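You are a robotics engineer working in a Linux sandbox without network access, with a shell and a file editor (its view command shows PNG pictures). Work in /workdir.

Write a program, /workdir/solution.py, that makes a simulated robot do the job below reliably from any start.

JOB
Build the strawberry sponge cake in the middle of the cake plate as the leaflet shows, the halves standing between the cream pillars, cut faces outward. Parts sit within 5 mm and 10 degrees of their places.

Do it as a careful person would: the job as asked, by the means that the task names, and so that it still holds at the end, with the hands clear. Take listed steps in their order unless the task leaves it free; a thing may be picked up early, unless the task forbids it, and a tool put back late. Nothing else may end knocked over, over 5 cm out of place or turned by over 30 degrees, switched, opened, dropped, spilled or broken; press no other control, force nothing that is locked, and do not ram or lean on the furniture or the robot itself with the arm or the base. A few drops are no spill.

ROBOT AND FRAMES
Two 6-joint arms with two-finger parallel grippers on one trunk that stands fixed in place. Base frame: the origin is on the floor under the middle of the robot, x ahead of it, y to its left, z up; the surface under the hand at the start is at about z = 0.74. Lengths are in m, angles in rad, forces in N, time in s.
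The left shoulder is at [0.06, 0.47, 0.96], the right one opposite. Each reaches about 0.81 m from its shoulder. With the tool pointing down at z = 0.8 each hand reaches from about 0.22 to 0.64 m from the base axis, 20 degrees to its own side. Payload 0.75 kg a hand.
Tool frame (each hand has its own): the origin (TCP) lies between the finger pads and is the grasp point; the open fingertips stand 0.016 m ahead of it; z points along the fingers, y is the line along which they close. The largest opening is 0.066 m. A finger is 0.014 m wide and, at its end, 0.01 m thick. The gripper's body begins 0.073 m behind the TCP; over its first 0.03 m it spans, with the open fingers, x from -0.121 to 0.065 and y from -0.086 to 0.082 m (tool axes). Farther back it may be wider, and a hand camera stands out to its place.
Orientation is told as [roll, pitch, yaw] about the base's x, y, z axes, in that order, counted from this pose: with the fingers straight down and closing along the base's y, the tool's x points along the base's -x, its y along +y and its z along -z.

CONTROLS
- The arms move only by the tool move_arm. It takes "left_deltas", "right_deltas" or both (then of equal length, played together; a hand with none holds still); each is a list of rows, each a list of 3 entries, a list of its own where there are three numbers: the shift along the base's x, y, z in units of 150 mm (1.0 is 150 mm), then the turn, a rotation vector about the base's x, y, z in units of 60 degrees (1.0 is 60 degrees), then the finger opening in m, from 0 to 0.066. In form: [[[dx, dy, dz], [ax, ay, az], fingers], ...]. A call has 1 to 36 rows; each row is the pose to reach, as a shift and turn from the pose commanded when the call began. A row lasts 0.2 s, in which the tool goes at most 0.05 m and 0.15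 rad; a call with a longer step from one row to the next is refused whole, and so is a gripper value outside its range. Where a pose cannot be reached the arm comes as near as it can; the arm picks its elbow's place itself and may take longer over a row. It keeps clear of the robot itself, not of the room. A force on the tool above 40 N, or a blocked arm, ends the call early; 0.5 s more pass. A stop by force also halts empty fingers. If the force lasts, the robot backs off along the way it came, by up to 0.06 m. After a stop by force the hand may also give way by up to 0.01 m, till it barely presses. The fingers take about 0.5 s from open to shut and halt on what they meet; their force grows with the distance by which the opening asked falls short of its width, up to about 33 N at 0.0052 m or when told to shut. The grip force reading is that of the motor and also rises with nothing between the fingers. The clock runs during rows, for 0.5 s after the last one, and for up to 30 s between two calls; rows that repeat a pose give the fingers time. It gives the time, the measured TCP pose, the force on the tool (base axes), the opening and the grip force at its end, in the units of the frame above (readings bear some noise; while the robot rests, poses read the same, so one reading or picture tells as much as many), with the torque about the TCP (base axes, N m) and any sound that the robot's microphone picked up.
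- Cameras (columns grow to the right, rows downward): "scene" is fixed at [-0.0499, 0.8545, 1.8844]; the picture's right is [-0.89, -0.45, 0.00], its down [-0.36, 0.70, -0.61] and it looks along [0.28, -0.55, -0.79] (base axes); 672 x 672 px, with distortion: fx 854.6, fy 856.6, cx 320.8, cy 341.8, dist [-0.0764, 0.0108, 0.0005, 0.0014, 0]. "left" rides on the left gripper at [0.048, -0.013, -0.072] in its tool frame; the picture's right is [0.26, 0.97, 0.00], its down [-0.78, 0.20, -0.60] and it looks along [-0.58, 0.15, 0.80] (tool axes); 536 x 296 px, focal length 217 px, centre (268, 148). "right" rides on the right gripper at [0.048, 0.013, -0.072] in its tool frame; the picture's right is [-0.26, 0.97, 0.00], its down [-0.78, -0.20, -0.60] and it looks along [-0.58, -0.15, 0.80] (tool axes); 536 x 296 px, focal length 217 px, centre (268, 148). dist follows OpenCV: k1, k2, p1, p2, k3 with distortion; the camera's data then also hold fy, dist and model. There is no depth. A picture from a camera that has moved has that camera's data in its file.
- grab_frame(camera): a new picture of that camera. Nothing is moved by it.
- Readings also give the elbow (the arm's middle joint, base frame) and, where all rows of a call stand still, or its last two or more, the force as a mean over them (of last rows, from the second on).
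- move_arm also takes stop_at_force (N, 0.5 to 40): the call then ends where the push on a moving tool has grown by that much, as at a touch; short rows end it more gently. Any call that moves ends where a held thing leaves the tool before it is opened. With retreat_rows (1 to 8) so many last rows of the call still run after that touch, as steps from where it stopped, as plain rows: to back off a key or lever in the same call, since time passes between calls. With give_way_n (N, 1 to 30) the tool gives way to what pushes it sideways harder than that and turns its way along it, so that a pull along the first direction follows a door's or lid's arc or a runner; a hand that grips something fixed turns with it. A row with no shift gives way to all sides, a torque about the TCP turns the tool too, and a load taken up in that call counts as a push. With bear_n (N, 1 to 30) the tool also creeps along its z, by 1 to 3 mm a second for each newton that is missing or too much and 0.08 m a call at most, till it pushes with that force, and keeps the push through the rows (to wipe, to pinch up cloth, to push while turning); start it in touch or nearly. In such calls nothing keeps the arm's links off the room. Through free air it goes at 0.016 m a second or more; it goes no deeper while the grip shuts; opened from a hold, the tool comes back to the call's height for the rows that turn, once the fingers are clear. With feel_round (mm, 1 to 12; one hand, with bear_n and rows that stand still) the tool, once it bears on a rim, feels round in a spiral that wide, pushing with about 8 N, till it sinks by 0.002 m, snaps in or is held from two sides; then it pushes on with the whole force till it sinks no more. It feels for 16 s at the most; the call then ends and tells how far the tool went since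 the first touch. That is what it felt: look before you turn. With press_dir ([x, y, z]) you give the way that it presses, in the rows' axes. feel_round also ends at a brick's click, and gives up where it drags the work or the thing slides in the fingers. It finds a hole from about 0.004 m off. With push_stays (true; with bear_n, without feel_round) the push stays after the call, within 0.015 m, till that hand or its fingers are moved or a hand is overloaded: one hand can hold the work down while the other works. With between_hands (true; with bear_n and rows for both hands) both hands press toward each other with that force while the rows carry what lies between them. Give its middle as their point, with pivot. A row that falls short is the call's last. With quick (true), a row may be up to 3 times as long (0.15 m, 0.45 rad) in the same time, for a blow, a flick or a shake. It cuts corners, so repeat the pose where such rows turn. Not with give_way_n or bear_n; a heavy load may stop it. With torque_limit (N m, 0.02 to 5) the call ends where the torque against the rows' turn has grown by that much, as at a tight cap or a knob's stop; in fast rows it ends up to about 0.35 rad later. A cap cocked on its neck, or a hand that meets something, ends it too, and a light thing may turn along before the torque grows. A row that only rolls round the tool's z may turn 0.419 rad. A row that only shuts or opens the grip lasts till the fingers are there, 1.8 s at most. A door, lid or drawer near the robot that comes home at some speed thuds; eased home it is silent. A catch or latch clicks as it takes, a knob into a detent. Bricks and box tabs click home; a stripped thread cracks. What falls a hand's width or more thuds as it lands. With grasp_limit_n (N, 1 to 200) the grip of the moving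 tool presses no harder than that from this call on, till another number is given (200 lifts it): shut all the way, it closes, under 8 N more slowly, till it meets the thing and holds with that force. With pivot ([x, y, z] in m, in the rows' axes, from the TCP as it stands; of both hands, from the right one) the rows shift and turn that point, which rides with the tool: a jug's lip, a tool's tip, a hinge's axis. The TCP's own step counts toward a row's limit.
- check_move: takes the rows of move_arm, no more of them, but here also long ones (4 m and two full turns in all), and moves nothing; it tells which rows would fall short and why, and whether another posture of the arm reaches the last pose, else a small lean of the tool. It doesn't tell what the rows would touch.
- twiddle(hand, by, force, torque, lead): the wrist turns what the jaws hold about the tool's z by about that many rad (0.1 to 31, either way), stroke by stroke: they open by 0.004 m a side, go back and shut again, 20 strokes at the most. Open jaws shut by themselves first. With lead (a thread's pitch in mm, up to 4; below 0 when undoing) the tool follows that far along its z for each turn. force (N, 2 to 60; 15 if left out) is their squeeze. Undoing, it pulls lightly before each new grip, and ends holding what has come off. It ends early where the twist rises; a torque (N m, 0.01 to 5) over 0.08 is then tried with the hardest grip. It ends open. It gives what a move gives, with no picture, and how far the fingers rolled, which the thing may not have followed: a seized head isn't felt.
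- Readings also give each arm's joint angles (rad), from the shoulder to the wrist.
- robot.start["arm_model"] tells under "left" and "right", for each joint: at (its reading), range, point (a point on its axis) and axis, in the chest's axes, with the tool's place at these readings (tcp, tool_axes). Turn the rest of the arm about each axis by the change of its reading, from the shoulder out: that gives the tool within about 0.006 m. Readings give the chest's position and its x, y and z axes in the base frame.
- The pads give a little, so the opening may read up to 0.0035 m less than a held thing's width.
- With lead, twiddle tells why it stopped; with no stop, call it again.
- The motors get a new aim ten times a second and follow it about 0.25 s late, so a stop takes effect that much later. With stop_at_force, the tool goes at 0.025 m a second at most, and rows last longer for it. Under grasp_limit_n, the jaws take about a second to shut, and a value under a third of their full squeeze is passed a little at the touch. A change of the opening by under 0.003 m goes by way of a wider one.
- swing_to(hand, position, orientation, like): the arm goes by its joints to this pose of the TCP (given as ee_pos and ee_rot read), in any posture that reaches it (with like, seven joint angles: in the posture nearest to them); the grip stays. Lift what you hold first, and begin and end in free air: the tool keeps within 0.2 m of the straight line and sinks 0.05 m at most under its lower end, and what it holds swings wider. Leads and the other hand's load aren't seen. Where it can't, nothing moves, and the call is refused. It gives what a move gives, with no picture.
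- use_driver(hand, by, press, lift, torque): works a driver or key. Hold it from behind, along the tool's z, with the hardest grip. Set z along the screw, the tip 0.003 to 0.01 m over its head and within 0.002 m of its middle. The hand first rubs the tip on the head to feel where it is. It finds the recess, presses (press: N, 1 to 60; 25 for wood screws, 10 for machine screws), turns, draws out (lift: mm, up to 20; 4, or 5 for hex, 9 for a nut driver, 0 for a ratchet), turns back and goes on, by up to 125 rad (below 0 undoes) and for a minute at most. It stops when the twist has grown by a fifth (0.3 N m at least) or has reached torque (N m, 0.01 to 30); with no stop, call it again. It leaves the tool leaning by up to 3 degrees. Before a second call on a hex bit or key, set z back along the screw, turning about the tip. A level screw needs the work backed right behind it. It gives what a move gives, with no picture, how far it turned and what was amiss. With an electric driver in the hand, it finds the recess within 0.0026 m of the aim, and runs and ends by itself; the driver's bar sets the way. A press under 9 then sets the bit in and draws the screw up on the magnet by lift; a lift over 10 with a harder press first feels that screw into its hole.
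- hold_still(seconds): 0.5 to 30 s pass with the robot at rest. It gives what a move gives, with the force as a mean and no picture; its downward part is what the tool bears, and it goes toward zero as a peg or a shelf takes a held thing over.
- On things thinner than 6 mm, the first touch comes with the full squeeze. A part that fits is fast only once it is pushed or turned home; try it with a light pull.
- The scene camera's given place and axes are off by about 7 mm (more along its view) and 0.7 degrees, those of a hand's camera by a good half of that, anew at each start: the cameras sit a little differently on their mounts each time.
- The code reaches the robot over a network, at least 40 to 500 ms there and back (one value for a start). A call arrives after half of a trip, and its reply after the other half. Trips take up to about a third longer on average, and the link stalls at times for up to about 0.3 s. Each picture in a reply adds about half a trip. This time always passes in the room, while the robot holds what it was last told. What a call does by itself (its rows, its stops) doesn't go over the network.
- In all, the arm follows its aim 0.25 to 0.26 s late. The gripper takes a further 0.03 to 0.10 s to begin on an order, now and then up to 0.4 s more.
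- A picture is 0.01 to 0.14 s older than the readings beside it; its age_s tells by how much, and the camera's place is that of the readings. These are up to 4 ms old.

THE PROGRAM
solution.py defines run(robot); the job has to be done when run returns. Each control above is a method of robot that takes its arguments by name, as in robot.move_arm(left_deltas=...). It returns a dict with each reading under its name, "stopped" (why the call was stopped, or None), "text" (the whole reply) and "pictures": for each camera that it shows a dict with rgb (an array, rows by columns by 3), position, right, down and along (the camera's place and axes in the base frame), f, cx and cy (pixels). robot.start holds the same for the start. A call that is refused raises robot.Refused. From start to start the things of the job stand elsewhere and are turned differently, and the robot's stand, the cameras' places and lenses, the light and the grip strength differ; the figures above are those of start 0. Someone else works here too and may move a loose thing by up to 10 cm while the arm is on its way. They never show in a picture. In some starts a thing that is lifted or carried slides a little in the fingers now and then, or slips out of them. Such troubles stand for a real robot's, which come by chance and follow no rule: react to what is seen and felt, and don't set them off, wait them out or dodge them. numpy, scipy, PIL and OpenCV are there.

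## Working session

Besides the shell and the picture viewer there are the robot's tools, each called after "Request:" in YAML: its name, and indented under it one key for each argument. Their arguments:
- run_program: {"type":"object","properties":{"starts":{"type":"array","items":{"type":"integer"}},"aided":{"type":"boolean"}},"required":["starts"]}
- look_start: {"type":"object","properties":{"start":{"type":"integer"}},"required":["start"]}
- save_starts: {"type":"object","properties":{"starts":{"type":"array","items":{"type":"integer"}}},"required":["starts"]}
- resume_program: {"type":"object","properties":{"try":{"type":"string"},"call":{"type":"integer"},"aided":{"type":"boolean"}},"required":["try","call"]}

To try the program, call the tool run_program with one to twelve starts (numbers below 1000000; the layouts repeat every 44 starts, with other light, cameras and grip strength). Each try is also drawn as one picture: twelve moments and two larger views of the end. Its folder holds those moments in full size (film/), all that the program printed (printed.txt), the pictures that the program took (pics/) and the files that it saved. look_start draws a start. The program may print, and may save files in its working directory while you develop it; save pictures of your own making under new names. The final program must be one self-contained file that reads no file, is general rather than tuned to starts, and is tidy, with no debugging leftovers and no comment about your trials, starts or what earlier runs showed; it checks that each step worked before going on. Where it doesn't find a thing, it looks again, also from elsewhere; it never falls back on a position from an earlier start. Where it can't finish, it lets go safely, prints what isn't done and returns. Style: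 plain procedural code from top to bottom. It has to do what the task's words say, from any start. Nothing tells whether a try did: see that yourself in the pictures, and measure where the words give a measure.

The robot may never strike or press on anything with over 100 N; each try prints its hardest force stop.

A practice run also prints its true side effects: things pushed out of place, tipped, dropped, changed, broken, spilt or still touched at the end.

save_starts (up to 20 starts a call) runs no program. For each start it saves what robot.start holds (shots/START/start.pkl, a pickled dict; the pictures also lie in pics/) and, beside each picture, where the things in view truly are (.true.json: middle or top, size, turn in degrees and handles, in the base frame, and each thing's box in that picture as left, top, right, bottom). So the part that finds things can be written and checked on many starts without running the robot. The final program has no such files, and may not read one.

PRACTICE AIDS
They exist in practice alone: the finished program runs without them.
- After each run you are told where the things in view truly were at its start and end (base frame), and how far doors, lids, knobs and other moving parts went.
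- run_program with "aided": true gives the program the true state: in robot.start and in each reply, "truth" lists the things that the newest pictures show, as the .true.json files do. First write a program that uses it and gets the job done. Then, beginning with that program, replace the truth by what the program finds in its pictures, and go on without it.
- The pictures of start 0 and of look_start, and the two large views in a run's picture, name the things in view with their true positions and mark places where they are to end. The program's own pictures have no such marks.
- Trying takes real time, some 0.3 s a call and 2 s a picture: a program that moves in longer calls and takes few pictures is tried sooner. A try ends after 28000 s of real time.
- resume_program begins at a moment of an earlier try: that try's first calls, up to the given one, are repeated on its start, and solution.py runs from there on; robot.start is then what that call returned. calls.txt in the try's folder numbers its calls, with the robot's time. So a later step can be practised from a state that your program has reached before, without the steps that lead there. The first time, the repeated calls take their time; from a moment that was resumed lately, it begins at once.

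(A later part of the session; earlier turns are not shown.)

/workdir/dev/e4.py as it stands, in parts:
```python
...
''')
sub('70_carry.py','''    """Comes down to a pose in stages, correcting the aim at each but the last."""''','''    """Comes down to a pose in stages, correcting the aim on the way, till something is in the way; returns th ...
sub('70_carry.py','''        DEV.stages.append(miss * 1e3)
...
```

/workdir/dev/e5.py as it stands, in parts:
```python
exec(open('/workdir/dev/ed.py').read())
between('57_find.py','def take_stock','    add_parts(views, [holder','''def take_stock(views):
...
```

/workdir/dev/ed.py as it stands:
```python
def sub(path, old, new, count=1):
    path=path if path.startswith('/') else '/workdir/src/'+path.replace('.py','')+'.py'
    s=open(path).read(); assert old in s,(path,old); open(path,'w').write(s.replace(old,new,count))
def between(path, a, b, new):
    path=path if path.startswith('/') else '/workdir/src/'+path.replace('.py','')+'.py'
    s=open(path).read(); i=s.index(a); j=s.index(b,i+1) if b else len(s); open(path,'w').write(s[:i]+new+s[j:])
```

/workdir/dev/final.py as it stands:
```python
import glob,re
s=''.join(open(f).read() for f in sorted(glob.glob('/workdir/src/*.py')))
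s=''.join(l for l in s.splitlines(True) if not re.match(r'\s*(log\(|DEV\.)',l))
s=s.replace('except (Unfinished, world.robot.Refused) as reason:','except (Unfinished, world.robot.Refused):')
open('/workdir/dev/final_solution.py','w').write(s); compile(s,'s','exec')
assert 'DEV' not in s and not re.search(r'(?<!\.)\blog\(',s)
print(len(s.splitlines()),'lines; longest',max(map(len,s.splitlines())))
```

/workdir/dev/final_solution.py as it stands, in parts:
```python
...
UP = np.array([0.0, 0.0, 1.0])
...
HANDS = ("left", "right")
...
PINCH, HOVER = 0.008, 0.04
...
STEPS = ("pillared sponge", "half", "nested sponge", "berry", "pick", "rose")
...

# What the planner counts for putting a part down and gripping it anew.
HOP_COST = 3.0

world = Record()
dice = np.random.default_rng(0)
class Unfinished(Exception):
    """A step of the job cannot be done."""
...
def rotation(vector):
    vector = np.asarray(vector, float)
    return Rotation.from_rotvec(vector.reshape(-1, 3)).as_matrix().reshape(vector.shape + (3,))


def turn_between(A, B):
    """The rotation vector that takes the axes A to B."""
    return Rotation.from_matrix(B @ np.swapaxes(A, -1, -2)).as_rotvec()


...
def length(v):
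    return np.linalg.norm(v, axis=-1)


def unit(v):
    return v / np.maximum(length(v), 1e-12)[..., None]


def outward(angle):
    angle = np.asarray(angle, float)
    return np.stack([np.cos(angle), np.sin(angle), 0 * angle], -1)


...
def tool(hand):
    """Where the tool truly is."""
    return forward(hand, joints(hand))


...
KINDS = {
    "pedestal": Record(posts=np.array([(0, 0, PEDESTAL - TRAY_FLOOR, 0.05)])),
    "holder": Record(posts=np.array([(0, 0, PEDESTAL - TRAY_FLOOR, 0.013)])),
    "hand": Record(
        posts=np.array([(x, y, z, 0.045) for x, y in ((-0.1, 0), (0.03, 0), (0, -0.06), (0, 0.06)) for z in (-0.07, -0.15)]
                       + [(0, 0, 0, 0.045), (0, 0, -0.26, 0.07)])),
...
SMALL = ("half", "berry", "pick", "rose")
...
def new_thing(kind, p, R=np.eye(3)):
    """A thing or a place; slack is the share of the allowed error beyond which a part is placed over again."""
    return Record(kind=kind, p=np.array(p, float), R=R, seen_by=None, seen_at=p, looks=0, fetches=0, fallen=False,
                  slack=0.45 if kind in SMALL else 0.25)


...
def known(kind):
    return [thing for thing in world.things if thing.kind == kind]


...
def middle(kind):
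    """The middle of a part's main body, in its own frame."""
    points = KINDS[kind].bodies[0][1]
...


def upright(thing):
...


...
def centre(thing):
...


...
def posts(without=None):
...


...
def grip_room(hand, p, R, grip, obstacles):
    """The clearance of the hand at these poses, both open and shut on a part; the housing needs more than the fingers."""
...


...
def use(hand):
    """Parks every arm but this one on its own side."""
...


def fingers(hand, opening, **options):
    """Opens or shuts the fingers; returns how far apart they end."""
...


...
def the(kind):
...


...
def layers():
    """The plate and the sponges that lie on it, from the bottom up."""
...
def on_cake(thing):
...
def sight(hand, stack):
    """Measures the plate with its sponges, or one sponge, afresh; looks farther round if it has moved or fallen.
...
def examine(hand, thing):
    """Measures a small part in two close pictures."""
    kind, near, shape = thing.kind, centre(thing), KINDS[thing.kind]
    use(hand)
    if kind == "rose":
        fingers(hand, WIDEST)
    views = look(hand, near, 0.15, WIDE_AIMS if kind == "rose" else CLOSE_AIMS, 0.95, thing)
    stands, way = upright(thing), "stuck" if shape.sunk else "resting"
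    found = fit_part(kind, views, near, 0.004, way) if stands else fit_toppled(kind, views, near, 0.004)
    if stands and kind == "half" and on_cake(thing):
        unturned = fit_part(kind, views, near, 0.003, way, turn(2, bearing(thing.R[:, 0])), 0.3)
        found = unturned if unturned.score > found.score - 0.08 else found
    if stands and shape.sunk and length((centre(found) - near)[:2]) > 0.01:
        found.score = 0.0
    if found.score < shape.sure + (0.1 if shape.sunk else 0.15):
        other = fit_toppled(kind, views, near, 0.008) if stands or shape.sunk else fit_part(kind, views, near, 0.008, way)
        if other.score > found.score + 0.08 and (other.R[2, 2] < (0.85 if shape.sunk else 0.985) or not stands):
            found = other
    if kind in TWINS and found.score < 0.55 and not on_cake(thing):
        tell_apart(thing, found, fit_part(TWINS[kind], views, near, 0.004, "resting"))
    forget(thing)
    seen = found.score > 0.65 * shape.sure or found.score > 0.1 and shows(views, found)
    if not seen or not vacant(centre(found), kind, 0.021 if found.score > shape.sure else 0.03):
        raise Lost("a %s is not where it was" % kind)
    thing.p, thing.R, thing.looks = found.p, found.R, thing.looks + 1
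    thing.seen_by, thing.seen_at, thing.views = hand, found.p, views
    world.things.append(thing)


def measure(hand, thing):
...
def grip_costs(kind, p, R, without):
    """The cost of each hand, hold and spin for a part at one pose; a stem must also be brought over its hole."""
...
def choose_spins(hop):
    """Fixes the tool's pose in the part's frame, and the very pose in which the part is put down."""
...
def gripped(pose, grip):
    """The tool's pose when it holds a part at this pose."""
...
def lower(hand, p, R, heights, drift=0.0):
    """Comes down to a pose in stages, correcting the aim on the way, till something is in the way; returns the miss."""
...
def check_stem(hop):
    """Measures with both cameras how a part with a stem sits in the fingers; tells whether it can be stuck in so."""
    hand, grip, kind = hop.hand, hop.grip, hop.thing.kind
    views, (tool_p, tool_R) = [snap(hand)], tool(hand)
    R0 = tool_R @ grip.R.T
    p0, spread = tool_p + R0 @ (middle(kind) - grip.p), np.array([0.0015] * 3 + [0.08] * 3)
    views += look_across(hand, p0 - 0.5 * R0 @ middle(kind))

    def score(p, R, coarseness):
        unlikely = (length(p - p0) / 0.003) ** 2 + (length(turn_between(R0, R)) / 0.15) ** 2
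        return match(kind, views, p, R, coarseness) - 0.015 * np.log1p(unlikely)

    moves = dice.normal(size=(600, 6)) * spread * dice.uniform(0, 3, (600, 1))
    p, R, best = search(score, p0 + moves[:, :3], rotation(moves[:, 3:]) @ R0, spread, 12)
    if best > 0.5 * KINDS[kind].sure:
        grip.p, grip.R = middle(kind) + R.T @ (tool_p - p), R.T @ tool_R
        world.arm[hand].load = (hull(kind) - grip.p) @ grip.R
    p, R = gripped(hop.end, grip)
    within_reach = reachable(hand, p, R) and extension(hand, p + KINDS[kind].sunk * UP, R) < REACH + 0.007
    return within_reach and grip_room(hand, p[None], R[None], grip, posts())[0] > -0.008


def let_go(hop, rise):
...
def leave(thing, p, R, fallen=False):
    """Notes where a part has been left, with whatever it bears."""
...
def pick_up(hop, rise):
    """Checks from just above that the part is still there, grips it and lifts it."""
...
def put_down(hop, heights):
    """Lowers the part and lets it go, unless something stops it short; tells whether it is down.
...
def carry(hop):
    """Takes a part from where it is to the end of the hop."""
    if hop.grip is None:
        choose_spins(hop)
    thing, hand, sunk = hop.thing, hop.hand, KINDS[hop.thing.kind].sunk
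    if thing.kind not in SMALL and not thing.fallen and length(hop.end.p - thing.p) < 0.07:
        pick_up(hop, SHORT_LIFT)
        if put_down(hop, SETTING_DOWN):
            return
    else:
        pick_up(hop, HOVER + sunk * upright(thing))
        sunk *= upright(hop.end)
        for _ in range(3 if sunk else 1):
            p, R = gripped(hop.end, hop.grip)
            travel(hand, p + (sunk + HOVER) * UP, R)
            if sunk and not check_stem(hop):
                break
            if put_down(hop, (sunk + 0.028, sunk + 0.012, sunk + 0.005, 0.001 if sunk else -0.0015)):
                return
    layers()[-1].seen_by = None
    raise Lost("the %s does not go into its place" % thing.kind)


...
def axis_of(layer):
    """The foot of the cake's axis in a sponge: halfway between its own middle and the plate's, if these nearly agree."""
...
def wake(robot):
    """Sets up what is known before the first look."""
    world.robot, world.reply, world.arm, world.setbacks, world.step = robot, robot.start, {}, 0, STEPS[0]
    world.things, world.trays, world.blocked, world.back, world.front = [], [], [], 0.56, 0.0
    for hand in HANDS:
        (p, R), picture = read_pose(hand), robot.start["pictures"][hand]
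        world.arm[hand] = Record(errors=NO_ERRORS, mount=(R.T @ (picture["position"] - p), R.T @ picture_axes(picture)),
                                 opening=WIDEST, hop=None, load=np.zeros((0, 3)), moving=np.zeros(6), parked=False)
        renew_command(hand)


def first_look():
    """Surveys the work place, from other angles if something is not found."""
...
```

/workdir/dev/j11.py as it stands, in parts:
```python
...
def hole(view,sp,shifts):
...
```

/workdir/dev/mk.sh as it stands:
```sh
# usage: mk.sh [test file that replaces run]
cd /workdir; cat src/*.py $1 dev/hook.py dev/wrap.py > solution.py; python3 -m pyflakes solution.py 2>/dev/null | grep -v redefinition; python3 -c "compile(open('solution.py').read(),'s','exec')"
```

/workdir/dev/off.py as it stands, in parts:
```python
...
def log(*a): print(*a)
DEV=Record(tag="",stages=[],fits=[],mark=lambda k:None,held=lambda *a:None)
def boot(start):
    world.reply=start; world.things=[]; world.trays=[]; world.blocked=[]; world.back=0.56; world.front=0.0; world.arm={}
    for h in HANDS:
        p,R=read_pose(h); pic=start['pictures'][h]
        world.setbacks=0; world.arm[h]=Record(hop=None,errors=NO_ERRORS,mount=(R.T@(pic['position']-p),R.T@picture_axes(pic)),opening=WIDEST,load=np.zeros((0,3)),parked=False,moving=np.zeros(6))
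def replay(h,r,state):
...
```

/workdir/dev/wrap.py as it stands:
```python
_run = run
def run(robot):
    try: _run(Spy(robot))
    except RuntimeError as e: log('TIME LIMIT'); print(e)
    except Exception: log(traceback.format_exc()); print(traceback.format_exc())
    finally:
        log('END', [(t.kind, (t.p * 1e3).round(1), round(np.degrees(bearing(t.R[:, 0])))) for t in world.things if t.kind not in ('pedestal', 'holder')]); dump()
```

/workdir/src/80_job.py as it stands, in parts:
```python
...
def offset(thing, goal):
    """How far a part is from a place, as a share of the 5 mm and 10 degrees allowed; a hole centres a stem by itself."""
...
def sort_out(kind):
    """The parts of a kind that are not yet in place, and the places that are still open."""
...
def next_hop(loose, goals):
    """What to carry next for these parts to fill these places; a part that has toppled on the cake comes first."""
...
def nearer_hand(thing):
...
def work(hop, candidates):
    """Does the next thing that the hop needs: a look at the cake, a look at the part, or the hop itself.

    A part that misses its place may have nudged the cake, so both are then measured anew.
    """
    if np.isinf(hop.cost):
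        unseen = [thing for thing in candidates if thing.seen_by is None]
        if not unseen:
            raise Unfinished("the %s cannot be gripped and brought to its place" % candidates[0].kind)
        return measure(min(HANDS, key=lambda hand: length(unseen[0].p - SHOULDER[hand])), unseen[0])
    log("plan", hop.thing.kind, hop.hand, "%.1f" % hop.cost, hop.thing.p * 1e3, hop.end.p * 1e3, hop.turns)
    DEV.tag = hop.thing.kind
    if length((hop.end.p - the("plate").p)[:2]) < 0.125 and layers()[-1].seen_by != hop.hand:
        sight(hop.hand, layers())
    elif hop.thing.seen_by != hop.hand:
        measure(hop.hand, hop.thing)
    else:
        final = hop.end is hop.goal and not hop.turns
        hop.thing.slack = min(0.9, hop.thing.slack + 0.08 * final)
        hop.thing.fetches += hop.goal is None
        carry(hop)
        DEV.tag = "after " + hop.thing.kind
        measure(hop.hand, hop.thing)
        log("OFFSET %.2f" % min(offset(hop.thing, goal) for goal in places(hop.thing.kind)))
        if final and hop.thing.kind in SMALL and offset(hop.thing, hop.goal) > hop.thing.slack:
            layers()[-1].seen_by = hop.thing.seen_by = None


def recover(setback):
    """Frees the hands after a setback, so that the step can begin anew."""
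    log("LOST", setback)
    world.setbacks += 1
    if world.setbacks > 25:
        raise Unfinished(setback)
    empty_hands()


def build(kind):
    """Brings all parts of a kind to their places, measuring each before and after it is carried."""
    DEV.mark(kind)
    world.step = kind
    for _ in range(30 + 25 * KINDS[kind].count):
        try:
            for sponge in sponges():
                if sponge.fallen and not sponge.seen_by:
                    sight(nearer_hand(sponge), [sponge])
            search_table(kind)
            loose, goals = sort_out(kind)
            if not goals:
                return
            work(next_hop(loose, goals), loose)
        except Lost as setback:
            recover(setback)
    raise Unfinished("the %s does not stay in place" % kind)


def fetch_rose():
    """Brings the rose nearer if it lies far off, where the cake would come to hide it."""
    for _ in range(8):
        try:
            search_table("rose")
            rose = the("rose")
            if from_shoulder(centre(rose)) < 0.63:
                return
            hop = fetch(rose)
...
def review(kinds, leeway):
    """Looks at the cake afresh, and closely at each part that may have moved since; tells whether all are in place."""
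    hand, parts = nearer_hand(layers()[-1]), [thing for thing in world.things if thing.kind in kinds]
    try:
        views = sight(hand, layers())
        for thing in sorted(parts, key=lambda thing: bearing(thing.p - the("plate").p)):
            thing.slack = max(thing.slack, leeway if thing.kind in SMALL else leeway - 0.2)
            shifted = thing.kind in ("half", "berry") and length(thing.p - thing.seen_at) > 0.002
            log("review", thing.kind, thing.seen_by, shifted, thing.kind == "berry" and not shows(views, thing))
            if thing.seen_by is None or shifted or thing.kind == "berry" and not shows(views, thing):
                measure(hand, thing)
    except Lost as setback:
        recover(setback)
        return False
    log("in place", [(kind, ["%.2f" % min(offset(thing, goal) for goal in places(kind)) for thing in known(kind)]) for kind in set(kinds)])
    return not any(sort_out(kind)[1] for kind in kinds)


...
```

```bash
cd /workdir; cp -r src dev/old/src_026b; cat > /tmp/e.py <<'EOF'
exec(open('/workdir/dev/ed.py').read())
sub('10_head','''# What the planner counts for putting a part down and gripping it anew.
HOP_COST = 3.0
''','''# How far a stem can move in its hole.
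PLAY = 0.002

# What the planner counts for putting a part down and gripping it anew, and the seconds after which the job is given up.
HOP_COST, PATIENCE = 3.0, 3000
''')
# yaw of a half: mean of two looks
sub('57_find','''        found = unturned if unturned.score > found.score - 0.08 else found
''','''        found = unturned if unturned.score > found.score - 0.08 else found
        twist = turn_between(found.R, thing.R)
        if thing.looks and length(twist) < 0.25:
            R = rotation(twist / 2) @ found.R
            found.p, found.R = centre(found) - R @ middle(kind), R
''')
sub('57_find','''    """Measures a small part in two close pictures."""''','''    """Measures a small part in two close pictures; the turn of a half on the cake is averaged with the last look's."""''')
# stems
sub('70_carry','''    """Measures with both cameras how a part with a stem sits in the fingers; tells whether it can be stuck in so."""''',
'''    """Measures with both cameras how a part with a stem sits in the fingers.

    Returns how high over its place it must be let go to keep the fingers clear, or None if it cannot be stuck in so.
    """''')
sub('70_carry','''    return within_reach and grip_room(hand, p[None], R[None], grip, posts())[0] > -0.008
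''','''    heights = np.array([0.001, 0.003, 0.005, 0.007])
    room = grip_room(hand, p + heights[:, None] * UP, np.tile(R, (len(heights), 1, 1)), grip, posts())
    log("release", within_reach, room * 1e3)
    return heights[np.argmax(room >= min(room[-1], -0.003))] if within_reach and room[-1] > -0.006 else None
''')
sub('70_carry','''            if sunk and not check_stem(hop):
                break
            if put_down(hop, (sunk + 0.028, sunk + 0.012, sunk + 0.005, 0.001 if sunk else -0.0015)):
                return
''','''            release = check_stem(hop) if sunk else -0.0015
            if release is None:
                break
            if put_down(hop, (sunk + 0.028, sunk + 0.012, sunk + 0.005, release)):
                return
''')
sub('80_job','''        if final and hop.thing.kind in SMALL and offset(hop.thing, hop.goal) > hop.thing.slack:
            layers()[-1].seen_by = hop.thing.seen_by = None

''','''        if final and hop.thing.kind in SMALL and offset(hop.thing, hop.goal) > hop.thing.slack:
            layers()[-1].seen_by = hop.thing.seen_by = None
        if final and hop.thing.kind == "pick":
            layers()[-1].seen_by = None


def stuck_in():
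    """The pick and the rose, as far as they stand in the cake."""
    return [thing for thing in known("pick") + known("rose") if upright(thing) and on_cake(thing)]


def way_back():
    """The shift that takes the top of the cake to the plate's middle."""
    return (the("plate").p - layers()[-1].p) * (1, 1, 0)


def dragged():
    """Whether sticking in the pick or the rose has dragged the cake too far from the plate's middle."""
    return len(stuck_in()) > 0 and length(way_back()) > min(0.005, 0.0035 + 0.0002 * world.tugs)


def tug():
    """Draws a dragged cake back by what is stuck in it, allowing for the play in the holes."""
    world.tugs += 1
    if world.tugs > 12:
        raise Unfinished("the cake does not stay in the middle of the plate")
    handle = stuck_in()[-1]
    costs = grip_costs(handle.kind, handle.p, handle.R, handle)
    side, hold, _ = np.unravel_index(costs.argmin(), costs.shape)
    hand = HANDS[side]
    DEV.tag = "tug"
    sight(hand, layers())
    if np.isinf(costs.min()) or not dragged():
        return
    measure(hand, handle)
    lead = PLAY * len(stuck_in()) + np.clip(length(way_back()) - 0.005, 0, 0.0015)
    end = new_thing(handle.kind, handle.p + (the("plate").p - centre(handle)) * (1, 1, 0) + lead * unit(way_back()), handle.R)
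    log("TUG", handle.kind, hand, "%.1f" % costs.min(), way_back() * 1e3, (end.p - handle.p) * 1e3)
    hop = Record(thing=handle, hand=hand, hold=hold, end=end, turns=None)
    choose_spins(hop)
    pick_up(hop, 0.0)
    lower(hand, *gripped(hop.end, hop.grip), np.zeros(4))
    log("tugged", *DEV.stages[-3:], (gripped(hop.end, hop.grip)[0] - tool(hand)[0]) * 1e3)
    let_go(hop, HOVER)
    leave(handle, handle.p, handle.R)
    DEV.tag = "after tug"
    sight(hand, layers())
    measure(hand, handle)

''')
sub('80_job','''    for _ in range(30 + 25 * KINDS[kind].count):
        try:
''','''    for _ in range(30 + 25 * KINDS[kind].count):
        if world.reply["clock"] > PATIENCE:
            break
        try:
''')
sub('80_job','''            if not goals:
                return
            work(next_hop(loose, goals), loose)
''','''            if dragged():
                tug()
            elif goals:
                work(next_hop(loose, goals), loose)
            else:
                return
''')
sub('80_job','''    return not any(sort_out(kind)[1] for kind in kinds)
''','''    return not dragged() and not any(sort_out(kind)[1] for kind in kinds)
''')
sub('90_run','''    world.robot, world.reply, world.arm, world.setbacks, world.step = robot, robot.start, {}, 0, STEPS[0]
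''','''    world.robot, world.reply, world.arm, world.step = robot, robot.start, {}, STEPS[0]
    world.setbacks, world.tugs = 0, 0
''')
EOF
python3 /tmp/e.py; sed -i 's/world.setbacks=0; world.arm/world.setbacks=0; world.tugs=0; world.arm/' dev/off.py
cat > dev/t_tug.py <<'EOF'
def shove(size):
    """drags the cake off by the uppermost stuck part"""
    real = way_back, dragged
    plate = the("plate"); away = size * outward(dice.uniform(0, 7))
    handle = stuck_in()[-1]
    costs = grip_costs(handle.kind, handle.p, handle.R, handle)
    side, hold, _ = np.unravel_index(costs.argmin(), costs.shape); hand = HANDS[side]
    DEV.tag = "shove"
    sight(hand, layers()); measure(hand, handle)
    hop = Record(thing=handle, hand=hand, hold=hold, end=new_thing(handle.kind, handle.p + away, handle.R), turns=None)
    log("SHOVE", handle.kind, hand, away * 1e3)
    choose_spins(hop); pick_up(hop, 0.0)
    lower(hand, *gripped(hop.end, hop.grip), np.zeros(3))
    let_go(hop, HOVER); leave(handle, handle.p, handle.R)
    sight(hand, layers()); measure(hand, handle)
    world.tugs = 0
def run(robot):
    wake(robot)
    first_look()
    dice.random(int(abs(the("plate").p[1]) * 1e4))
    for kind in ("pillared sponge", "nested sponge", "pick"):
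        build(kind)
    shove(0.010)
    build("rose")
    shove(0.011)
    build("rose")
    sight(nearer_hand(the("plate")), layers())
    use(None)
EOF
grep -n "def places" -A20 src/80_job.py | grep -n "half.seen_by"; sed -i 's/^def run(robot):\n    wake//' dev/t_tug.py; sh dev/mk.sh dev/t_tug.py
```

```text
10:20-    if kind == "nested sponge" and not all(half.seen_by for half in known("half")):
```

```bash
cd /workdir; cat > /tmp/e.py <<'EOF'
exec(open('/workdir/dev/ed.py').read())
sub('80_job','''        if world.reply["clock"] > PATIENCE:
            break
''','''        if world.reply["clock"] > PATIENCE:
            raise Unfinished("there have been too many setbacks")
''')
sub('/workdir/dev/t_tug.py','''    for kind in ("pillared sponge", "nested sponge", "pick"):
''','''    for half in known("half"): half.seen_by = "left"
    for kind in ("pillared sponge", "nested sponge", "pick"):
''')
EOF
python3 /tmp/e.py; sh dev/mk.sh dev/t_tug.py; grep -c . solution.py
```

```text
1680
```

Request:
run_program:
  starts: [226,147,246,139,221,232]
  aided: true

```text
start 226: the program ran to its end; ended at 565 s after 344 calls; force stops 0; side effects: none; picture: runs/027_start226/film.png
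truly, at the start (base frame, m): cake plate middle [0.489, -0.058, 0.745], turned -2.0 degrees; pillared sponge middle [0.618, 0.251, 0.806], turned -91.0 degrees; nested sponge middle [0.622, -0.346, 0.797], turned -93.0 degrees; strawberry half middle [0.61, 0.136, 0.76], turned -98.0 degrees; strawberry half middle [0.458, 0.301, 0.76], turned -166.0 degrees; strawberry half middle [0.556, 0.135, 0.76], turned 134.0 degrees; strawberry half middle [0.452, 0.242, 0.76], turned 31.0 degrees; strawberry half middle [0.401, 0.377, 0.76], turned -132.0 degrees; strawberry half middle [0.519, 0.474, 0.756], turned 87.0 degrees; hulled strawberry middle [0.417, -0.43, 0.76], turned -93.0 degrees; hulled strawberry middle [0.434, -0.369, 0.76], turned 6.0 degrees; hulled strawberry middle [0.424, -0.298, 0.76], turned 1.0 degrees; hulled strawberry middle [0.483, -0.418, 0.76], turned -117.0 degrees; hulled strawberry middle [0.486, -0.368, 0.76], turned 95.0 degrees; hulled strawberry middle [0.505, -0.294, 0.76], turned -123.0 degrees; flower pick middle [0.514, 0.154, 0.787], turned -91.0 degrees
truly, at the end (base frame, m): cake plate middle [0.489, -0.058, 0.745], turned -2.0 degrees; pillared sponge middle [0.489, -0.059, 0.782], turned -90.0 degrees; nested sponge middle [0.491, -0.056, 0.837], turned -92.0 degrees; strawberry half middle [0.609, 0.136, 0.76], turned -98.0 degrees; strawberry half middle [0.458, 0.301, 0.76], turned -166.0 degrees; strawberry half middle [0.452, 0.242, 0.76], turned 31.0 degrees; strawberry half middle [0.401, 0.377, 0.76], turned -133.0 degrees; strawberry half middle [0.519, 0.474, 0.756], turned 87.0 degrees; hulled strawberry middle [0.417, -0.43, 0.76], turned -93.0 degrees; hulled strawberry middle [0.434, -0.369, 0.76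], turned 6.0 degrees; hulled strawberry middle [0.424, -0.298, 0.76], turned 1.0 degrees; hulled strawberry middle [0.483, -0.418, 0.76], turned -117.0 degrees; hulled strawberry middle [0.486, -0.368, 0.76], turned 95.0 degrees; hulled strawberry middle [0.505, -0.294, 0.76], turned -123.0 degrees; flower pick middle [0.491, -0.056, 0.831], turned -122.0 degrees; sugar rose middle [0.492, -0.054, 0.873], turned -120.0 degrees

start 147: the program ran to its end; ended at 678 s after 397 calls; force stops 0; side effects: none; picture: runs/027_start147/film.png
truly, at the start (base frame, m): cake plate middle [0.626, 0.067, 0.745], turned 13.0 degrees; pillared sponge middle [0.671, 0.364, 0.806], turned -91.0 degrees; nested sponge middle [0.675, -0.254, 0.797], turned -91.0 degrees; strawberry half middle [0.46, 0.516, 0.756], turned -95.0 degrees; strawberry half middle [0.461, 0.437, 0.76], turned -36.0 degrees; strawberry half middle [0.491, 0.247, 0.76], turned -144.0 degrees; strawberry half middle [0.644, 0.492, 0.76], turned 93.0 degrees; strawberry half middle [0.527, 0.41, 0.76], turned 134.0 degrees; strawberry half middle [0.54, 0.343, 0.76], turned 88.0 degrees; hulled strawberry middle [0.473, -0.344, 0.76], turned -91.0 degrees; hulled strawberry middle [0.475, -0.278, 0.76], turned -44.0 degrees; hulled strawberry middle [0.476, -0.212, 0.76], turned 3.0 degrees; hulled strawberry middle [0.539, -0.346, 0.76], turned 50.0 degrees; hulled strawberry middle [0.558, -0.281, 0.76], turned -165.0 degrees; hulled strawberry middle [0.558, -0.209, 0.76], turned -103.0 degrees; flower pick middle [0.569, 0.265, 0.787], turned -91.0 degrees
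truly, at the end (base frame, m): cake plate middle [0.626, 0.067, 0.745], turned 13.0 degrees; pillared sponge middle [0.624, 0.067, 0.782], turned -87.0 degrees; nested sponge middle [0.628, 0.068, 0.837], turned -88.0 degrees; strawberry half middle [0.46, 0.516, 0.756], turned -95.0 degrees; strawberry half middle [0.46, 0.437, 0.76], turned -37.0 degrees; strawberry half middle [0.49, 0.248, 0.76], turned -144.0 degrees; strawberry half middle [0.644, 0.492, 0.76], turned 93.0 degrees; strawberry half middle [0.527, 0.41, 0.76], turned 134.0 degrees; strawberry half middle [0.539, 0.344, 0.76], turned 88.0 degrees; hulled strawberry middle [0.473, -0.344, 0.76], turned -91.0 degrees; hulled strawberry middle [0.475, -0.278, 0.76], turned -44.0 degrees; hulled strawberry middle [0.476, -0.212, 0.76], turned 3.0 degrees; hulled strawberry middle [0.539, -0.346, 0.76], turned 50.0 degrees; hulled strawberry middle [0.558, -0.281, 0.76], turned -165.0 degrees; hulled strawberry middle [0.558, -0.209, 0.76], turned -103.0 degrees; flower pick middle [0.627, 0.068, 0.831], turned -106.0 degrees

start 246: the program ran to its end; ended at 594 s after 341 calls; force stops 0; side effects: none; picture: runs/027_start246/film.png
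truly, at the start (base frame, m): cake plate middle [0.588, -0.021, 0.745], turned 3.0 degrees; pillared sponge middle [0.619, 0.27, 0.806], turned -90.0 degrees; nested sponge middle [0.619, -0.316, 0.797], turned -91.0 degrees; strawberry half middle [0.464, 0.241, 0.76], turned 45.0 degrees; strawberry half middle [0.403, 0.169, 0.76], turned -147.0 degrees; strawberry half middle [0.475, 0.296, 0.76], turned -83.0 degrees; strawberry half middle [0.606, 0.153, 0.76], turned 180.0 degrees; strawberry half middle [0.444, 0.182, 0.76], turned 162.0 degrees; strawberry half middle [0.512, 0.47, 0.756], turned -69.0 degrees; hulled strawberry middle [0.418, -0.408, 0.76], turned -91.0 degrees; hulled strawberry middle [0.419, -0.342, 0.76], turned -44.0 degrees; hulled strawberry middle [0.419, -0.279, 0.76], turned 6.0 degrees; hulled strawberry middle [0.484, -0.409, 0.76], turned 50.0 degrees; hulled strawberry middle [0.485, -0.343, 0.76], turned 97.0 degrees; hulled strawberry middle [0.486, -0.277, 0.76], turned 144.0 degrees; flower pick middle [0.517, 0.172, 0.787], turned -90.0 degrees
truly, at the end (base frame, m): cake plate middle [0.588, -0.021, 0.745], turned 3.0 degrees; pillared sponge middle [0.589, -0.022, 0.782], turned -29.0 degrees; nested sponge middle [0.592, -0.02, 0.837], turned -89.0 degrees; strawberry half middle [0.464, 0.241, 0.76], turned 45.0 degrees; strawberry half middle [0.403, 0.169, 0.76], turned -148.0 degrees; strawberry half middle [0.475, 0.296, 0.76], turned -83.0 degrees; strawberry half middle [0.606, 0.153, 0.76], turned 180.0 degrees; strawberry half middle [0.444, 0.182, 0.76], turned 162.0 degrees; strawberry half middle [0.512, 0.47, 0.756], turned -69.0 degrees; hulled strawberry middle [0.418, -0.408, 0.76], turned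 -91.0 degrees; hulled strawberry middle [0.419, -0.342, 0.76], turned -44.0 degrees; hulled strawberry middle [0.419, -0.279, 0.76], turned 6.0 degrees; hulled strawberry middle [0.484, -0.409, 0.76], turned 50.0 degrees; hulled strawberry middle [0.485, -0.343, 0.76], turned 97.0 degrees; hulled strawberry middle [0.486, -0.277, 0.76], turned 144.0 degrees; sugar rose middle [0.594, -0.021, 0.873], turned 116.0 degrees

start 139: the program ran to its end; ended at 656 s after 365 calls; force stops 0; side effects: none; picture: runs/027_start139/film.png
truly, at the start (base frame, m): cake plate middle [0.451, -0.015, 0.745], turned 0.0 degrees; pillared sponge middle [0.573, 0.305, 0.806], turned -92.0 degrees; nested sponge middle [0.585, -0.295, 0.797], turned -90.0 degrees; strawberry half middle [0.377, 0.226, 0.76], turned 146.0 degrees; strawberry half middle [0.369, 0.431, 0.76], turned -59.0 degrees; strawberry half middle [0.518, 0.188, 0.76], turned 8.0 degrees; strawberry half middle [0.421, 0.302, 0.76], turned 23.0 degrees; strawberry half middle [0.35, 0.51, 0.756], turned -119.0 degrees; strawberry half middle [0.594, 0.033, 0.756], turned 164.0 degrees; hulled strawberry middle [0.386, -0.388, 0.76], turned -91.0 degrees; hulled strawberry middle [0.385, -0.324, 0.76], turned -43.0 degrees; hulled strawberry middle [0.385, -0.258, 0.76], turned 4.0 degrees; hulled strawberry middle [0.451, -0.39, 0.76], turned 51.0 degrees; hulled strawberry middle [0.446, -0.308, 0.76], turned -160.0 degrees; hulled strawberry middle [0.451, -0.258, 0.76], turned 145.0 degrees; flower pick middle [0.469, 0.209, 0.787], turned -92.0 degrees
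truly, at the end (base frame, m): cake plate middle [0.451, -0.015, 0.745], turned 0.0 degrees; pillared sponge middle [0.448, -0.013, 0.782], turned -91.0 degrees; nested sponge middle [0.452, -0.014, 0.837], turned -92.0 degrees; strawberry half middle [0.377, 0.226, 0.76], turned 146.0 degrees; strawberry half middle [0.369, 0.431, 0.76], turned -59.0 degrees; strawberry half middle [0.518, 0.188, 0.76], turned 8.0 degrees; strawberry half middle [0.421, 0.302, 0.76], turned 23.0 degrees; strawberry half middle [0.35, 0.51, 0.756], turned -119.0 degrees; strawberry half middle [0.594, 0.033, 0.756], turned 164.0 degrees; hulled strawberry middle [0.386, -0.388, 0.76], turned -91.0 degrees; hulled strawberry middle [0.385, -0.324, 0.76], turned -43.0 degrees; hulled strawberry middle [0.385, -0.258, 0.76], turned 4.0 degrees; hulled strawberry middle [0.451, -0.39, 0.76], turned 51.0 degrees; hulled strawberry middle [0.446, -0.308, 0.76], turned -160.0 degrees; hulled strawberry middle [0.451, -0.258, 0.76], turned 145.0 degrees; sugar rose middle [0.454, -0.015, 0.873], turned 34.0 degrees

start 221: the program ran to its end; ended at 714 s after 408 calls; force stops 0; side effects: none; picture: runs/027_start221/film.png
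truly, at the start (base frame, m): cake plate middle [0.49, -0.031, 0.745], turned 12.0 degrees; pillared sponge middle [0.585, 0.265, 0.806], turned -90.0 degrees; nested sponge middle [0.579, -0.383, 0.797], turned -93.0 degrees; strawberry half middle [0.414, 0.283, 0.76], turned 14.0 degrees; strawberry half middle [0.532, 0.46, 0.756], turned 60.0 degrees; strawberry half middle [0.329, 0.316, 0.756], turned -128.0 degrees; strawberry half middle [0.461, 0.231, 0.76], turned -68.0 degrees; strawberry half middle [0.481, 0.384, 0.76], turned 71.0 degrees; strawberry half middle [0.563, 0.144, 0.76], turned -165.0 degrees; hulled strawberry middle [0.364, -0.485, 0.76], turned -139.0 degrees; hulled strawberry middle [0.378, -0.403, 0.76], turned -46.0 degrees; hulled strawberry middle [0.381, -0.337, 0.76], turned 1.0 degrees; hulled strawberry middle [0.441, -0.472, 0.76], turned 48.0 degrees; hulled strawberry middle [0.444, -0.406, 0.76], turned 95.0 degrees; hulled strawberry middle [0.447, -0.34, 0.76], turned 142.0 degrees; flower pick middle [0.484, 0.166, 0.787], turned -90.0 degrees
truly, at the end (base frame, m): cake plate middle [0.49, -0.031, 0.745], turned 12.0 degrees; pillared sponge middle [0.491, -0.029, 0.782], turned -91.0 degrees; nested sponge middle [0.493, -0.032, 0.837], turned -94.0 degrees; strawberry half middle [0.414, 0.283, 0.76], turned 14.0 degrees; strawberry half middle [0.532, 0.46, 0.756], turned 60.0 degrees; strawberry half middle [0.329, 0.316, 0.756], turned -128.0 degrees; strawberry half middle [0.461, 0.231, 0.76], turned -68.0 degrees; strawberry half middle [0.481, 0.384, 0.76], turned 71.0 degrees; strawberry half middle [0.563, 0.144, 0.76], turned -165.0 degrees; hulled strawberry middle [0.364, -0.485, 0.76], turned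 -139.0 degrees; hulled strawberry middle [0.378, -0.403, 0.76], turned -46.0 degrees; hulled strawberry middle [0.381, -0.337, 0.76], turned 1.0 degrees; hulled strawberry middle [0.441, -0.472, 0.76], turned 48.0 degrees; hulled strawberry middle [0.444, -0.406, 0.76], turned 95.0 degrees; hulled strawberry middle [0.447, -0.34, 0.76], turned 142.0 degrees; sugar rose middle [0.493, -0.032, 0.873], turned 179.0 degrees

start 232: the program ran to its end; ended at 678 s after 401 calls; force stops 0; side effects: none; picture: runs/027_start232/film.png
truly, at the start (base frame, m): cake plate middle [0.551, 0.045, 0.745], turned -1.0 degrees; pillared sponge middle [0.585, 0.365, 0.806], turned -90.0 degrees; nested sponge middle [0.585, -0.245, 0.797], turned -90.0 degrees; strawberry half middle [0.411, 0.573, 0.756], turned 101.0 degrees; strawberry half middle [0.334, 0.514, 0.756], turned -159.0 degrees; strawberry half middle [0.477, 0.354, 0.76], turned 36.0 degrees; strawberry half middle [0.369, 0.369, 0.76], turned -98.0 degrees; strawberry half middle [0.64, 0.24, 0.76], turned 135.0 degrees; strawberry half middle [0.424, 0.285, 0.76], turned 64.0 degrees; hulled strawberry middle [0.385, -0.34, 0.76], turned -90.0 degrees; hulled strawberry middle [0.385, -0.274, 0.76], turned -43.0 degrees; hulled strawberry middle [0.385, -0.208, 0.76], turned 4.0 degrees; hulled strawberry middle [0.451, -0.34, 0.76], turned 51.0 degrees; hulled strawberry middle [0.463, -0.275, 0.76], turned -172.0 degrees; hulled strawberry middle [0.451, -0.208, 0.76], turned 145.0 degrees; flower pick middle [0.484, 0.266, 0.787], turned -90.0 degrees
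truly, at the end (base frame, m): cake plate middle [0.551, 0.045, 0.745], turned -1.0 degrees; pillared sponge middle [0.551, 0.043, 0.782], turned -91.0 degrees; nested sponge middle [0.552, 0.046, 0.837], turned -94.0 degrees; strawberry half middle [0.411, 0.573, 0.756], turned 101.0 degrees; strawberry half middle [0.334, 0.514, 0.756], turned -159.0 degrees; strawberry half middle [0.477, 0.354, 0.76], turned 36.0 degrees; strawberry half middle [0.369, 0.369, 0.76], turned -98.0 degrees; strawberry half middle [0.64, 0.24, 0.76], turned 135.0 degrees; strawberry half middle [0.424, 0.285, 0.76], turned 64.0 degrees; hulled strawberry middle [0.385, -0.34, 0.76], turned -90.0 degrees; hulled strawberry middle [0.385, -0.274, 0.76], turned -43.0 degrees; hulled strawberry middle [0.385, -0.208, 0.76], turned 4.0 degrees; hulled strawberry middle [0.451, -0.34, 0.76], turned 51.0 degrees; hulled strawberry middle [0.463, -0.275, 0.76], turned -172.0 degrees; hulled strawberry middle [0.451, -0.208, 0.76], turned 145.0 degrees; flower pick middle [0.552, 0.046, 0.831], turned -81.0 degrees
```

```bash
cd /workdir; python3 dev/n15.py 027 | cut -c1-400; for s in 226 147 246 139 221 232; do echo == $s; grep -E "SHOVE|TUG|tugged|release|LOST|Trace|DEAD" runs/027_start$s/log.txt | sed 's/  */ /g' | cut -c1-170; done
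```

```text
027_start139 after neste@262 n[0, 2] p[0, -1] | after pick@361 n[0, 0] p[0, -1] | shove@415 n[3, -6] p[2, -3] | after tug@464 n[0, 3] p[1, 0] | shove@578 n[-7, 5] p[-3, 3] | after tug@632 n[1, 1] p[-3, 2]
027_start147 after neste@243 n[-19, -11] p[1, 1] | after neste@285 n[1, 0] p[1, 1] | shove@393 n[-6, 7] p[-3, 5] | after tug@442 n[3, -1] p[0, 2] | shove@606 n[-4, -3] p[-2, -1] | after tug@654 n[2, 1] p[-2, 0]
027_start221 after neste@251 n[1, -1] p[0, 0] | shove@370 n[5, 1] p[2, 1] | after tug@425 n[1, -2] p[2, 1] | shove@596 n[5, -6] p[4, -3] | after tug@644 n[-2, 6] p[0, 3] | after tug@693 n[3, -1] p[1, 2]
027_start226 after neste@227 n[0, 0] p[0, -1] | shove@342 n[4, -3] p[1, -1] | after tug@392 n[-3, 0] p[0, -1] | shove@495 n[-2, -3] p[0, -1] | after tug@545 n[2, 2] p[0, -1]
027_start232 after neste@232 n[0, 0] p[1, -1] | shove@346 n[-8, 6] p[-5, 4] | after tug@398 n[2, 0] p[-2, 2] | shove@542 n[9, 6] p[6, 4] | after tug@596 n[-3, -4] p[0, -2] | after tug@656 n[1, 1] p[0, -2]
027_start246 after neste@234 n[1, 1] p[2, 0] | shove@348 n[5, 7] p[5, 4] | after tug@401 n[-2, -2] p[1, -1] | shove@571 n[4, 1] p[1, -1]
== 226
 277.4 350 39 release True [-0.7 3.2 8.2 13.2]
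 317.3 389 40 SHOVE pick right [ 4.4 -9. 0. ]
 361.1 441 42 TUG pick right 2.4 [-3.6 3.2 -0. ] [-6.1 5.2 0. ]
 383.4 474 43 tugged [-5.3 4.5 -0.2] [-3.4 2.9 -0.1] [-0.1 -0.4 -0.2] [-0. -0.4 -0.3]
 442.4 545 47 release True [18.7 23.3 28.3 33.3]
 469.8 579 48 SHOVE rose right [ 2. -10.8 0. ]
 519.4 633 50 TUG rose right 0.1 [ 2.4 3.2 -0. ] [2.4 8.4 0. ]
 539.2 658 51 tugged [-1. 1.7 -0.6] [-0.7 0.9 -0.6] [-1. 0.9 -0.5] [-0.4 0. 1.1]
== 147
 328.8 413 40 release True [ 1.8 6.8 11.8 16.8]
 360.0 451 41 SHOVE pick left [-7.2 6.9 0. ]
 410.9 514 42 TUG pick left 2.0 [ 6.4 -6.1 -0. ] [ 8.6 -7.7 0. ]
 433.0 544 43 tugged [-0.1 -1.5 -1.2] [-0.6 -1.3 -1. ] [-0.9 -1.1 -1. ] [-1.7 -0.1 -1.1]
 540.7 661 50 release True [23.3 28.3 33.3 38.3]
 577.3 698 51 SHOVE rose left [-9.9 -4.8 0. ]
 630.0 758 53 TUG rose left 0.6 [ 3.8 3.6 -0. ] [7.6 3.4 0. ]
 646.6 784 54 tugged [4.2 4.3 1.4] [1.7 3.4 0.7] [1.2 1.8 1.2] [0.7 1.7 0.8]
== 246
 282.4 368 40 release True [ 0.6 5.6 10.6 15.6]
 323.9 409 41 SHOVE pick right [3.9 9.2 0. ]
 372.2 466 43 TUG pick right 1.5 [-4.6 -6.8 -0. ] [ -6.5 -10. 0. ]
 394.4 498 43 tugged [-0.2 -1.6 -0.1] [ 0.8 -0. -0.2] [ 0.3 0. -0.1] [-0.3 -0.6 0. ]
 430.2 544 49 LOST the rose has moved
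 508.1 633 58 release True [18. 21.6 26. 31. ]
 543.8 671 59 SHOVE rose right [10.8 2.3 0. ]
== 139
 347.5 428 41 release True [ 2.2 7.2 12.2 17.2]
 382.1 466 43 SHOVE pick right [ 7.3 -6.9 0. ]
 436.6 538 45 TUG pick right 1.3 [-2.5 6.7 -0. ] [-4. 10.8 0. ]
 457.8 570 45 tugged [-5.1 6.1 -0.8] [-3.4 3.8 -0.8] [-3.8 -0. -0.7] [-3. 0.2 -1. ]
 519.8 641 50 release True [31.9 36.9 41.9 46.9]
 554.4 678 52 SHOVE rose right [-10.1 4.4 0. ]
 604.3 734 54 TUG rose right 0.1 [ 6.7 -3.9 -0. ] [11.3 -6.2 0. ]
 625.6 763 54 tugged [ 4.8 -4.1 -1. ] [ 2.1 -2.3 -1.8] [ 1.7 -2.4 -1.5] [ 1.4 -1.9 2.5]
== 221
 302.5 391 41 release True [-1.5 3.4 8.4 13.4]
 339.7 432 42 SHOVE pick right [ 8.8 -4.8 0. ]
 390.7 493 44 TUG pick right 2.8 [-4.5 -0.4 -0. ] [-8. -1.3 0. ]
 414.4 526 45 tugged [-2.4 1.4 -0.5] [-1.8 1.6 -0.8] [-1.5 1.2 -0.7] [-1. 1.1 -0.7]
 532.7 654 58 release True [18.2 22.7 27.7 32.7]
 570.0 693 59 SHOVE rose right [ 3.8 -10.3 0. ]
 619.1 749 61 TUG rose right 0.2 [-4.4 6.5 -0. ] [-10.5 13.8 0. ]
 637.5 777 61 tugged [-5.4 5.7 -1.5] [-6. 4.4 0.5] [-3.3 4.9 1.5] [ 0.7 -1. -0.6]
 666.9 814 63 TUG rose right 0.2 [ 2.5 -5.8 -0. ] [ 6.5 -14.8 0. ]
 686.4 842 63 tugged [ 4. -5.2 2.9] [ 3.9 -1.2 1.8] [ 0.4 -2.4 -4.1] [-0.5 -2.8 -2.9]
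== 232
 285.4 358 38 release True [-1.1 3.9 8.9 13.9]
 311.9 387 39 SHOVE pick left [-6.3 7.8 0. ]
 375.0 455 42 TUG pick left 0.8 [ 8.3 -6.4 -0. ] [10.6 -8.9 0. ]
 391.9 482 42 tugged [ 1.1 -0.7 -0.1] [ 0.9 -0.6 0. ] [ 0.7 -0.5 0. ] [-0.3 0.1 -0.1]
 469.0 573 48 release True [19.1 24. 28.9 33.9]
 515.9 617 50 SHOVE rose left [9.9 4.9 0. ]
 568.6 676 52 TUG rose left 0.4 [-9.1 -5.8 -0. ] [-17.4 -10.5 0. ]
 590.1 704 52 tugged [-7.2 -7.5 1.6] [-5.5 -8.2 1.5] [-2.2 -2.4 0.2] [-0.1 0. -0.4]
 628.0 749 55 TUG rose left 0.4 [ 3.3 3.6 -0. ] [3.6 6.3 0. ]
 649.4 780 55 tugged [3.9 5.3 2.3] [3.3 3.9 2.2] [0.7 0.5 1.7] [-0.1 0.7 -2.7]
```

```bash
cd /workdir; cat > /tmp/e.py <<'EOF'
exec(open('/workdir/dev/ed.py').read())
sub('10_head','''# How far a stem can move in its hole.
PLAY = 0.002
''','''# How far a stem moves in its hole before it takes the cake along.
PLAY = 0.0012
''')
sub('80_job','''    """The shift that takes the top of the cake to the plate's middle."""
    return (the("plate").p - layers()[-1].p) * (1, 1, 0)
''','''    """The shift that takes the top of the cake on to its axis."""
    return (axis_of(the("pillared sponge")) - layers()[-1].p) * (1, 1, 0)
''')
sub('80_job','''length(way_back()) > min(0.005, 0.0035 + 0.0002 * world.tugs)''','''length(way_back()) > min(0.0045, 0.0028 + 0.0003 * world.tugs)''')
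sub('80_job','''    """Draws a dragged cake back by what is stuck in it, allowing for the play in the holes."""''','''    """Draws a dragged cake back by what is stuck in it; from far off a little past its axis, as the lower sponge trails."""''')
sub('80_job','''    lead = PLAY * len(stuck_in()) + np.clip(length(way_back()) - 0.005, 0, 0.0015)
    end = new_thing(handle.kind, handle.p + (the("plate").p - centre(handle)) * (1, 1, 0) + lead * unit(way_back()), handle.R)
''','''    aim = axis_of(the("pillared sponge")) + unit(way_back()) * (PLAY + np.clip(length(way_back()) - 0.005, 0, 0.0012))
    end = new_thing(handle.kind, handle.p + (aim - centre(handle)) * (1, 1, 0), handle.R)
''')
EOF
python3 /tmp/e.py; sh dev/mk.sh; rm -rf dev/old/src_028; cp -r src dev/old/src_028; python3 dev/final.py; python3 dev/unused.py; python3 -m pyflakes dev/final_solution.py; sed -n '/^def stuck_in/,/^def recover/p' src/80_job.py
```

```text
1937 lines; longest 128
unused top {'run'}
unused fields set()
long []
def stuck_in():
    """The pick and the rose, as far as they stand in the cake."""
    return [thing for thing in known("pick") + known("rose") if upright(thing) and on_cake(thing)]


def way_back():
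    """The shift that takes the top of the cake on to its axis."""
    return (axis_of(the("pillared sponge")) - layers()[-1].p) * (1, 1, 0)


def dragged():
    """Whether sticking in the pick or the rose has dragged the cake too far from the plate's middle."""
    return len(stuck_in()) > 0 and length(way_back()) > min(0.0045, 0.0028 + 0.0003 * world.tugs)


def tug():
    """Draws a dragged cake back by what is stuck in it; from far off a little past its axis, as the lower sponge trails."""
    world.tugs += 1
    if world.tugs > 12:
        raise Unfinished("the cake does not stay in the middle of the plate")
    handle = stuck_in()[-1]
    costs = grip_costs(handle.kind, handle.p, handle.R, handle)
    side, hold, _ = np.unravel_index(costs.argmin(), costs.shape)
    hand = HANDS[side]
    DEV.tag = "tug"
    sight(hand, layers())
    if np.isinf(costs.min()) or not dragged():
        return
    measure(hand, handle)
    aim = axis_of(the("pillared sponge")) + unit(way_back()) * (PLAY + np.clip(length(way_back()) - 0.005, 0, 0.0012))
    end = new_thing(handle.kind, handle.p + (aim - centre(handle)) * (1, 1, 0), handle.R)
    log("TUG", handle.kind, hand, "%.1f" % costs.min(), way_back() * 1e3, (end.p - handle.p) * 1e3)
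    hop = Record(thing=handle, hand=hand, hold=hold, end=end, turns=None)
    choose_spins(hop)
    pick_up(hop, 0.0)
    lower(hand, *gripped(hop.end, hop.grip), np.zeros(4))
    log("tugged", *DEV.stages[-3:], (gripped(hop.end, hop.grip)[0] - tool(hand)[0]) * 1e3)
    let_go(hop, HOVER)
    leave(handle, handle.p, handle.R)
    DEV.tag = "after tug"
    sight(hand, layers())
    measure(hand, handle)
def recover(setback):
python3.13: No module named pyflakes
```

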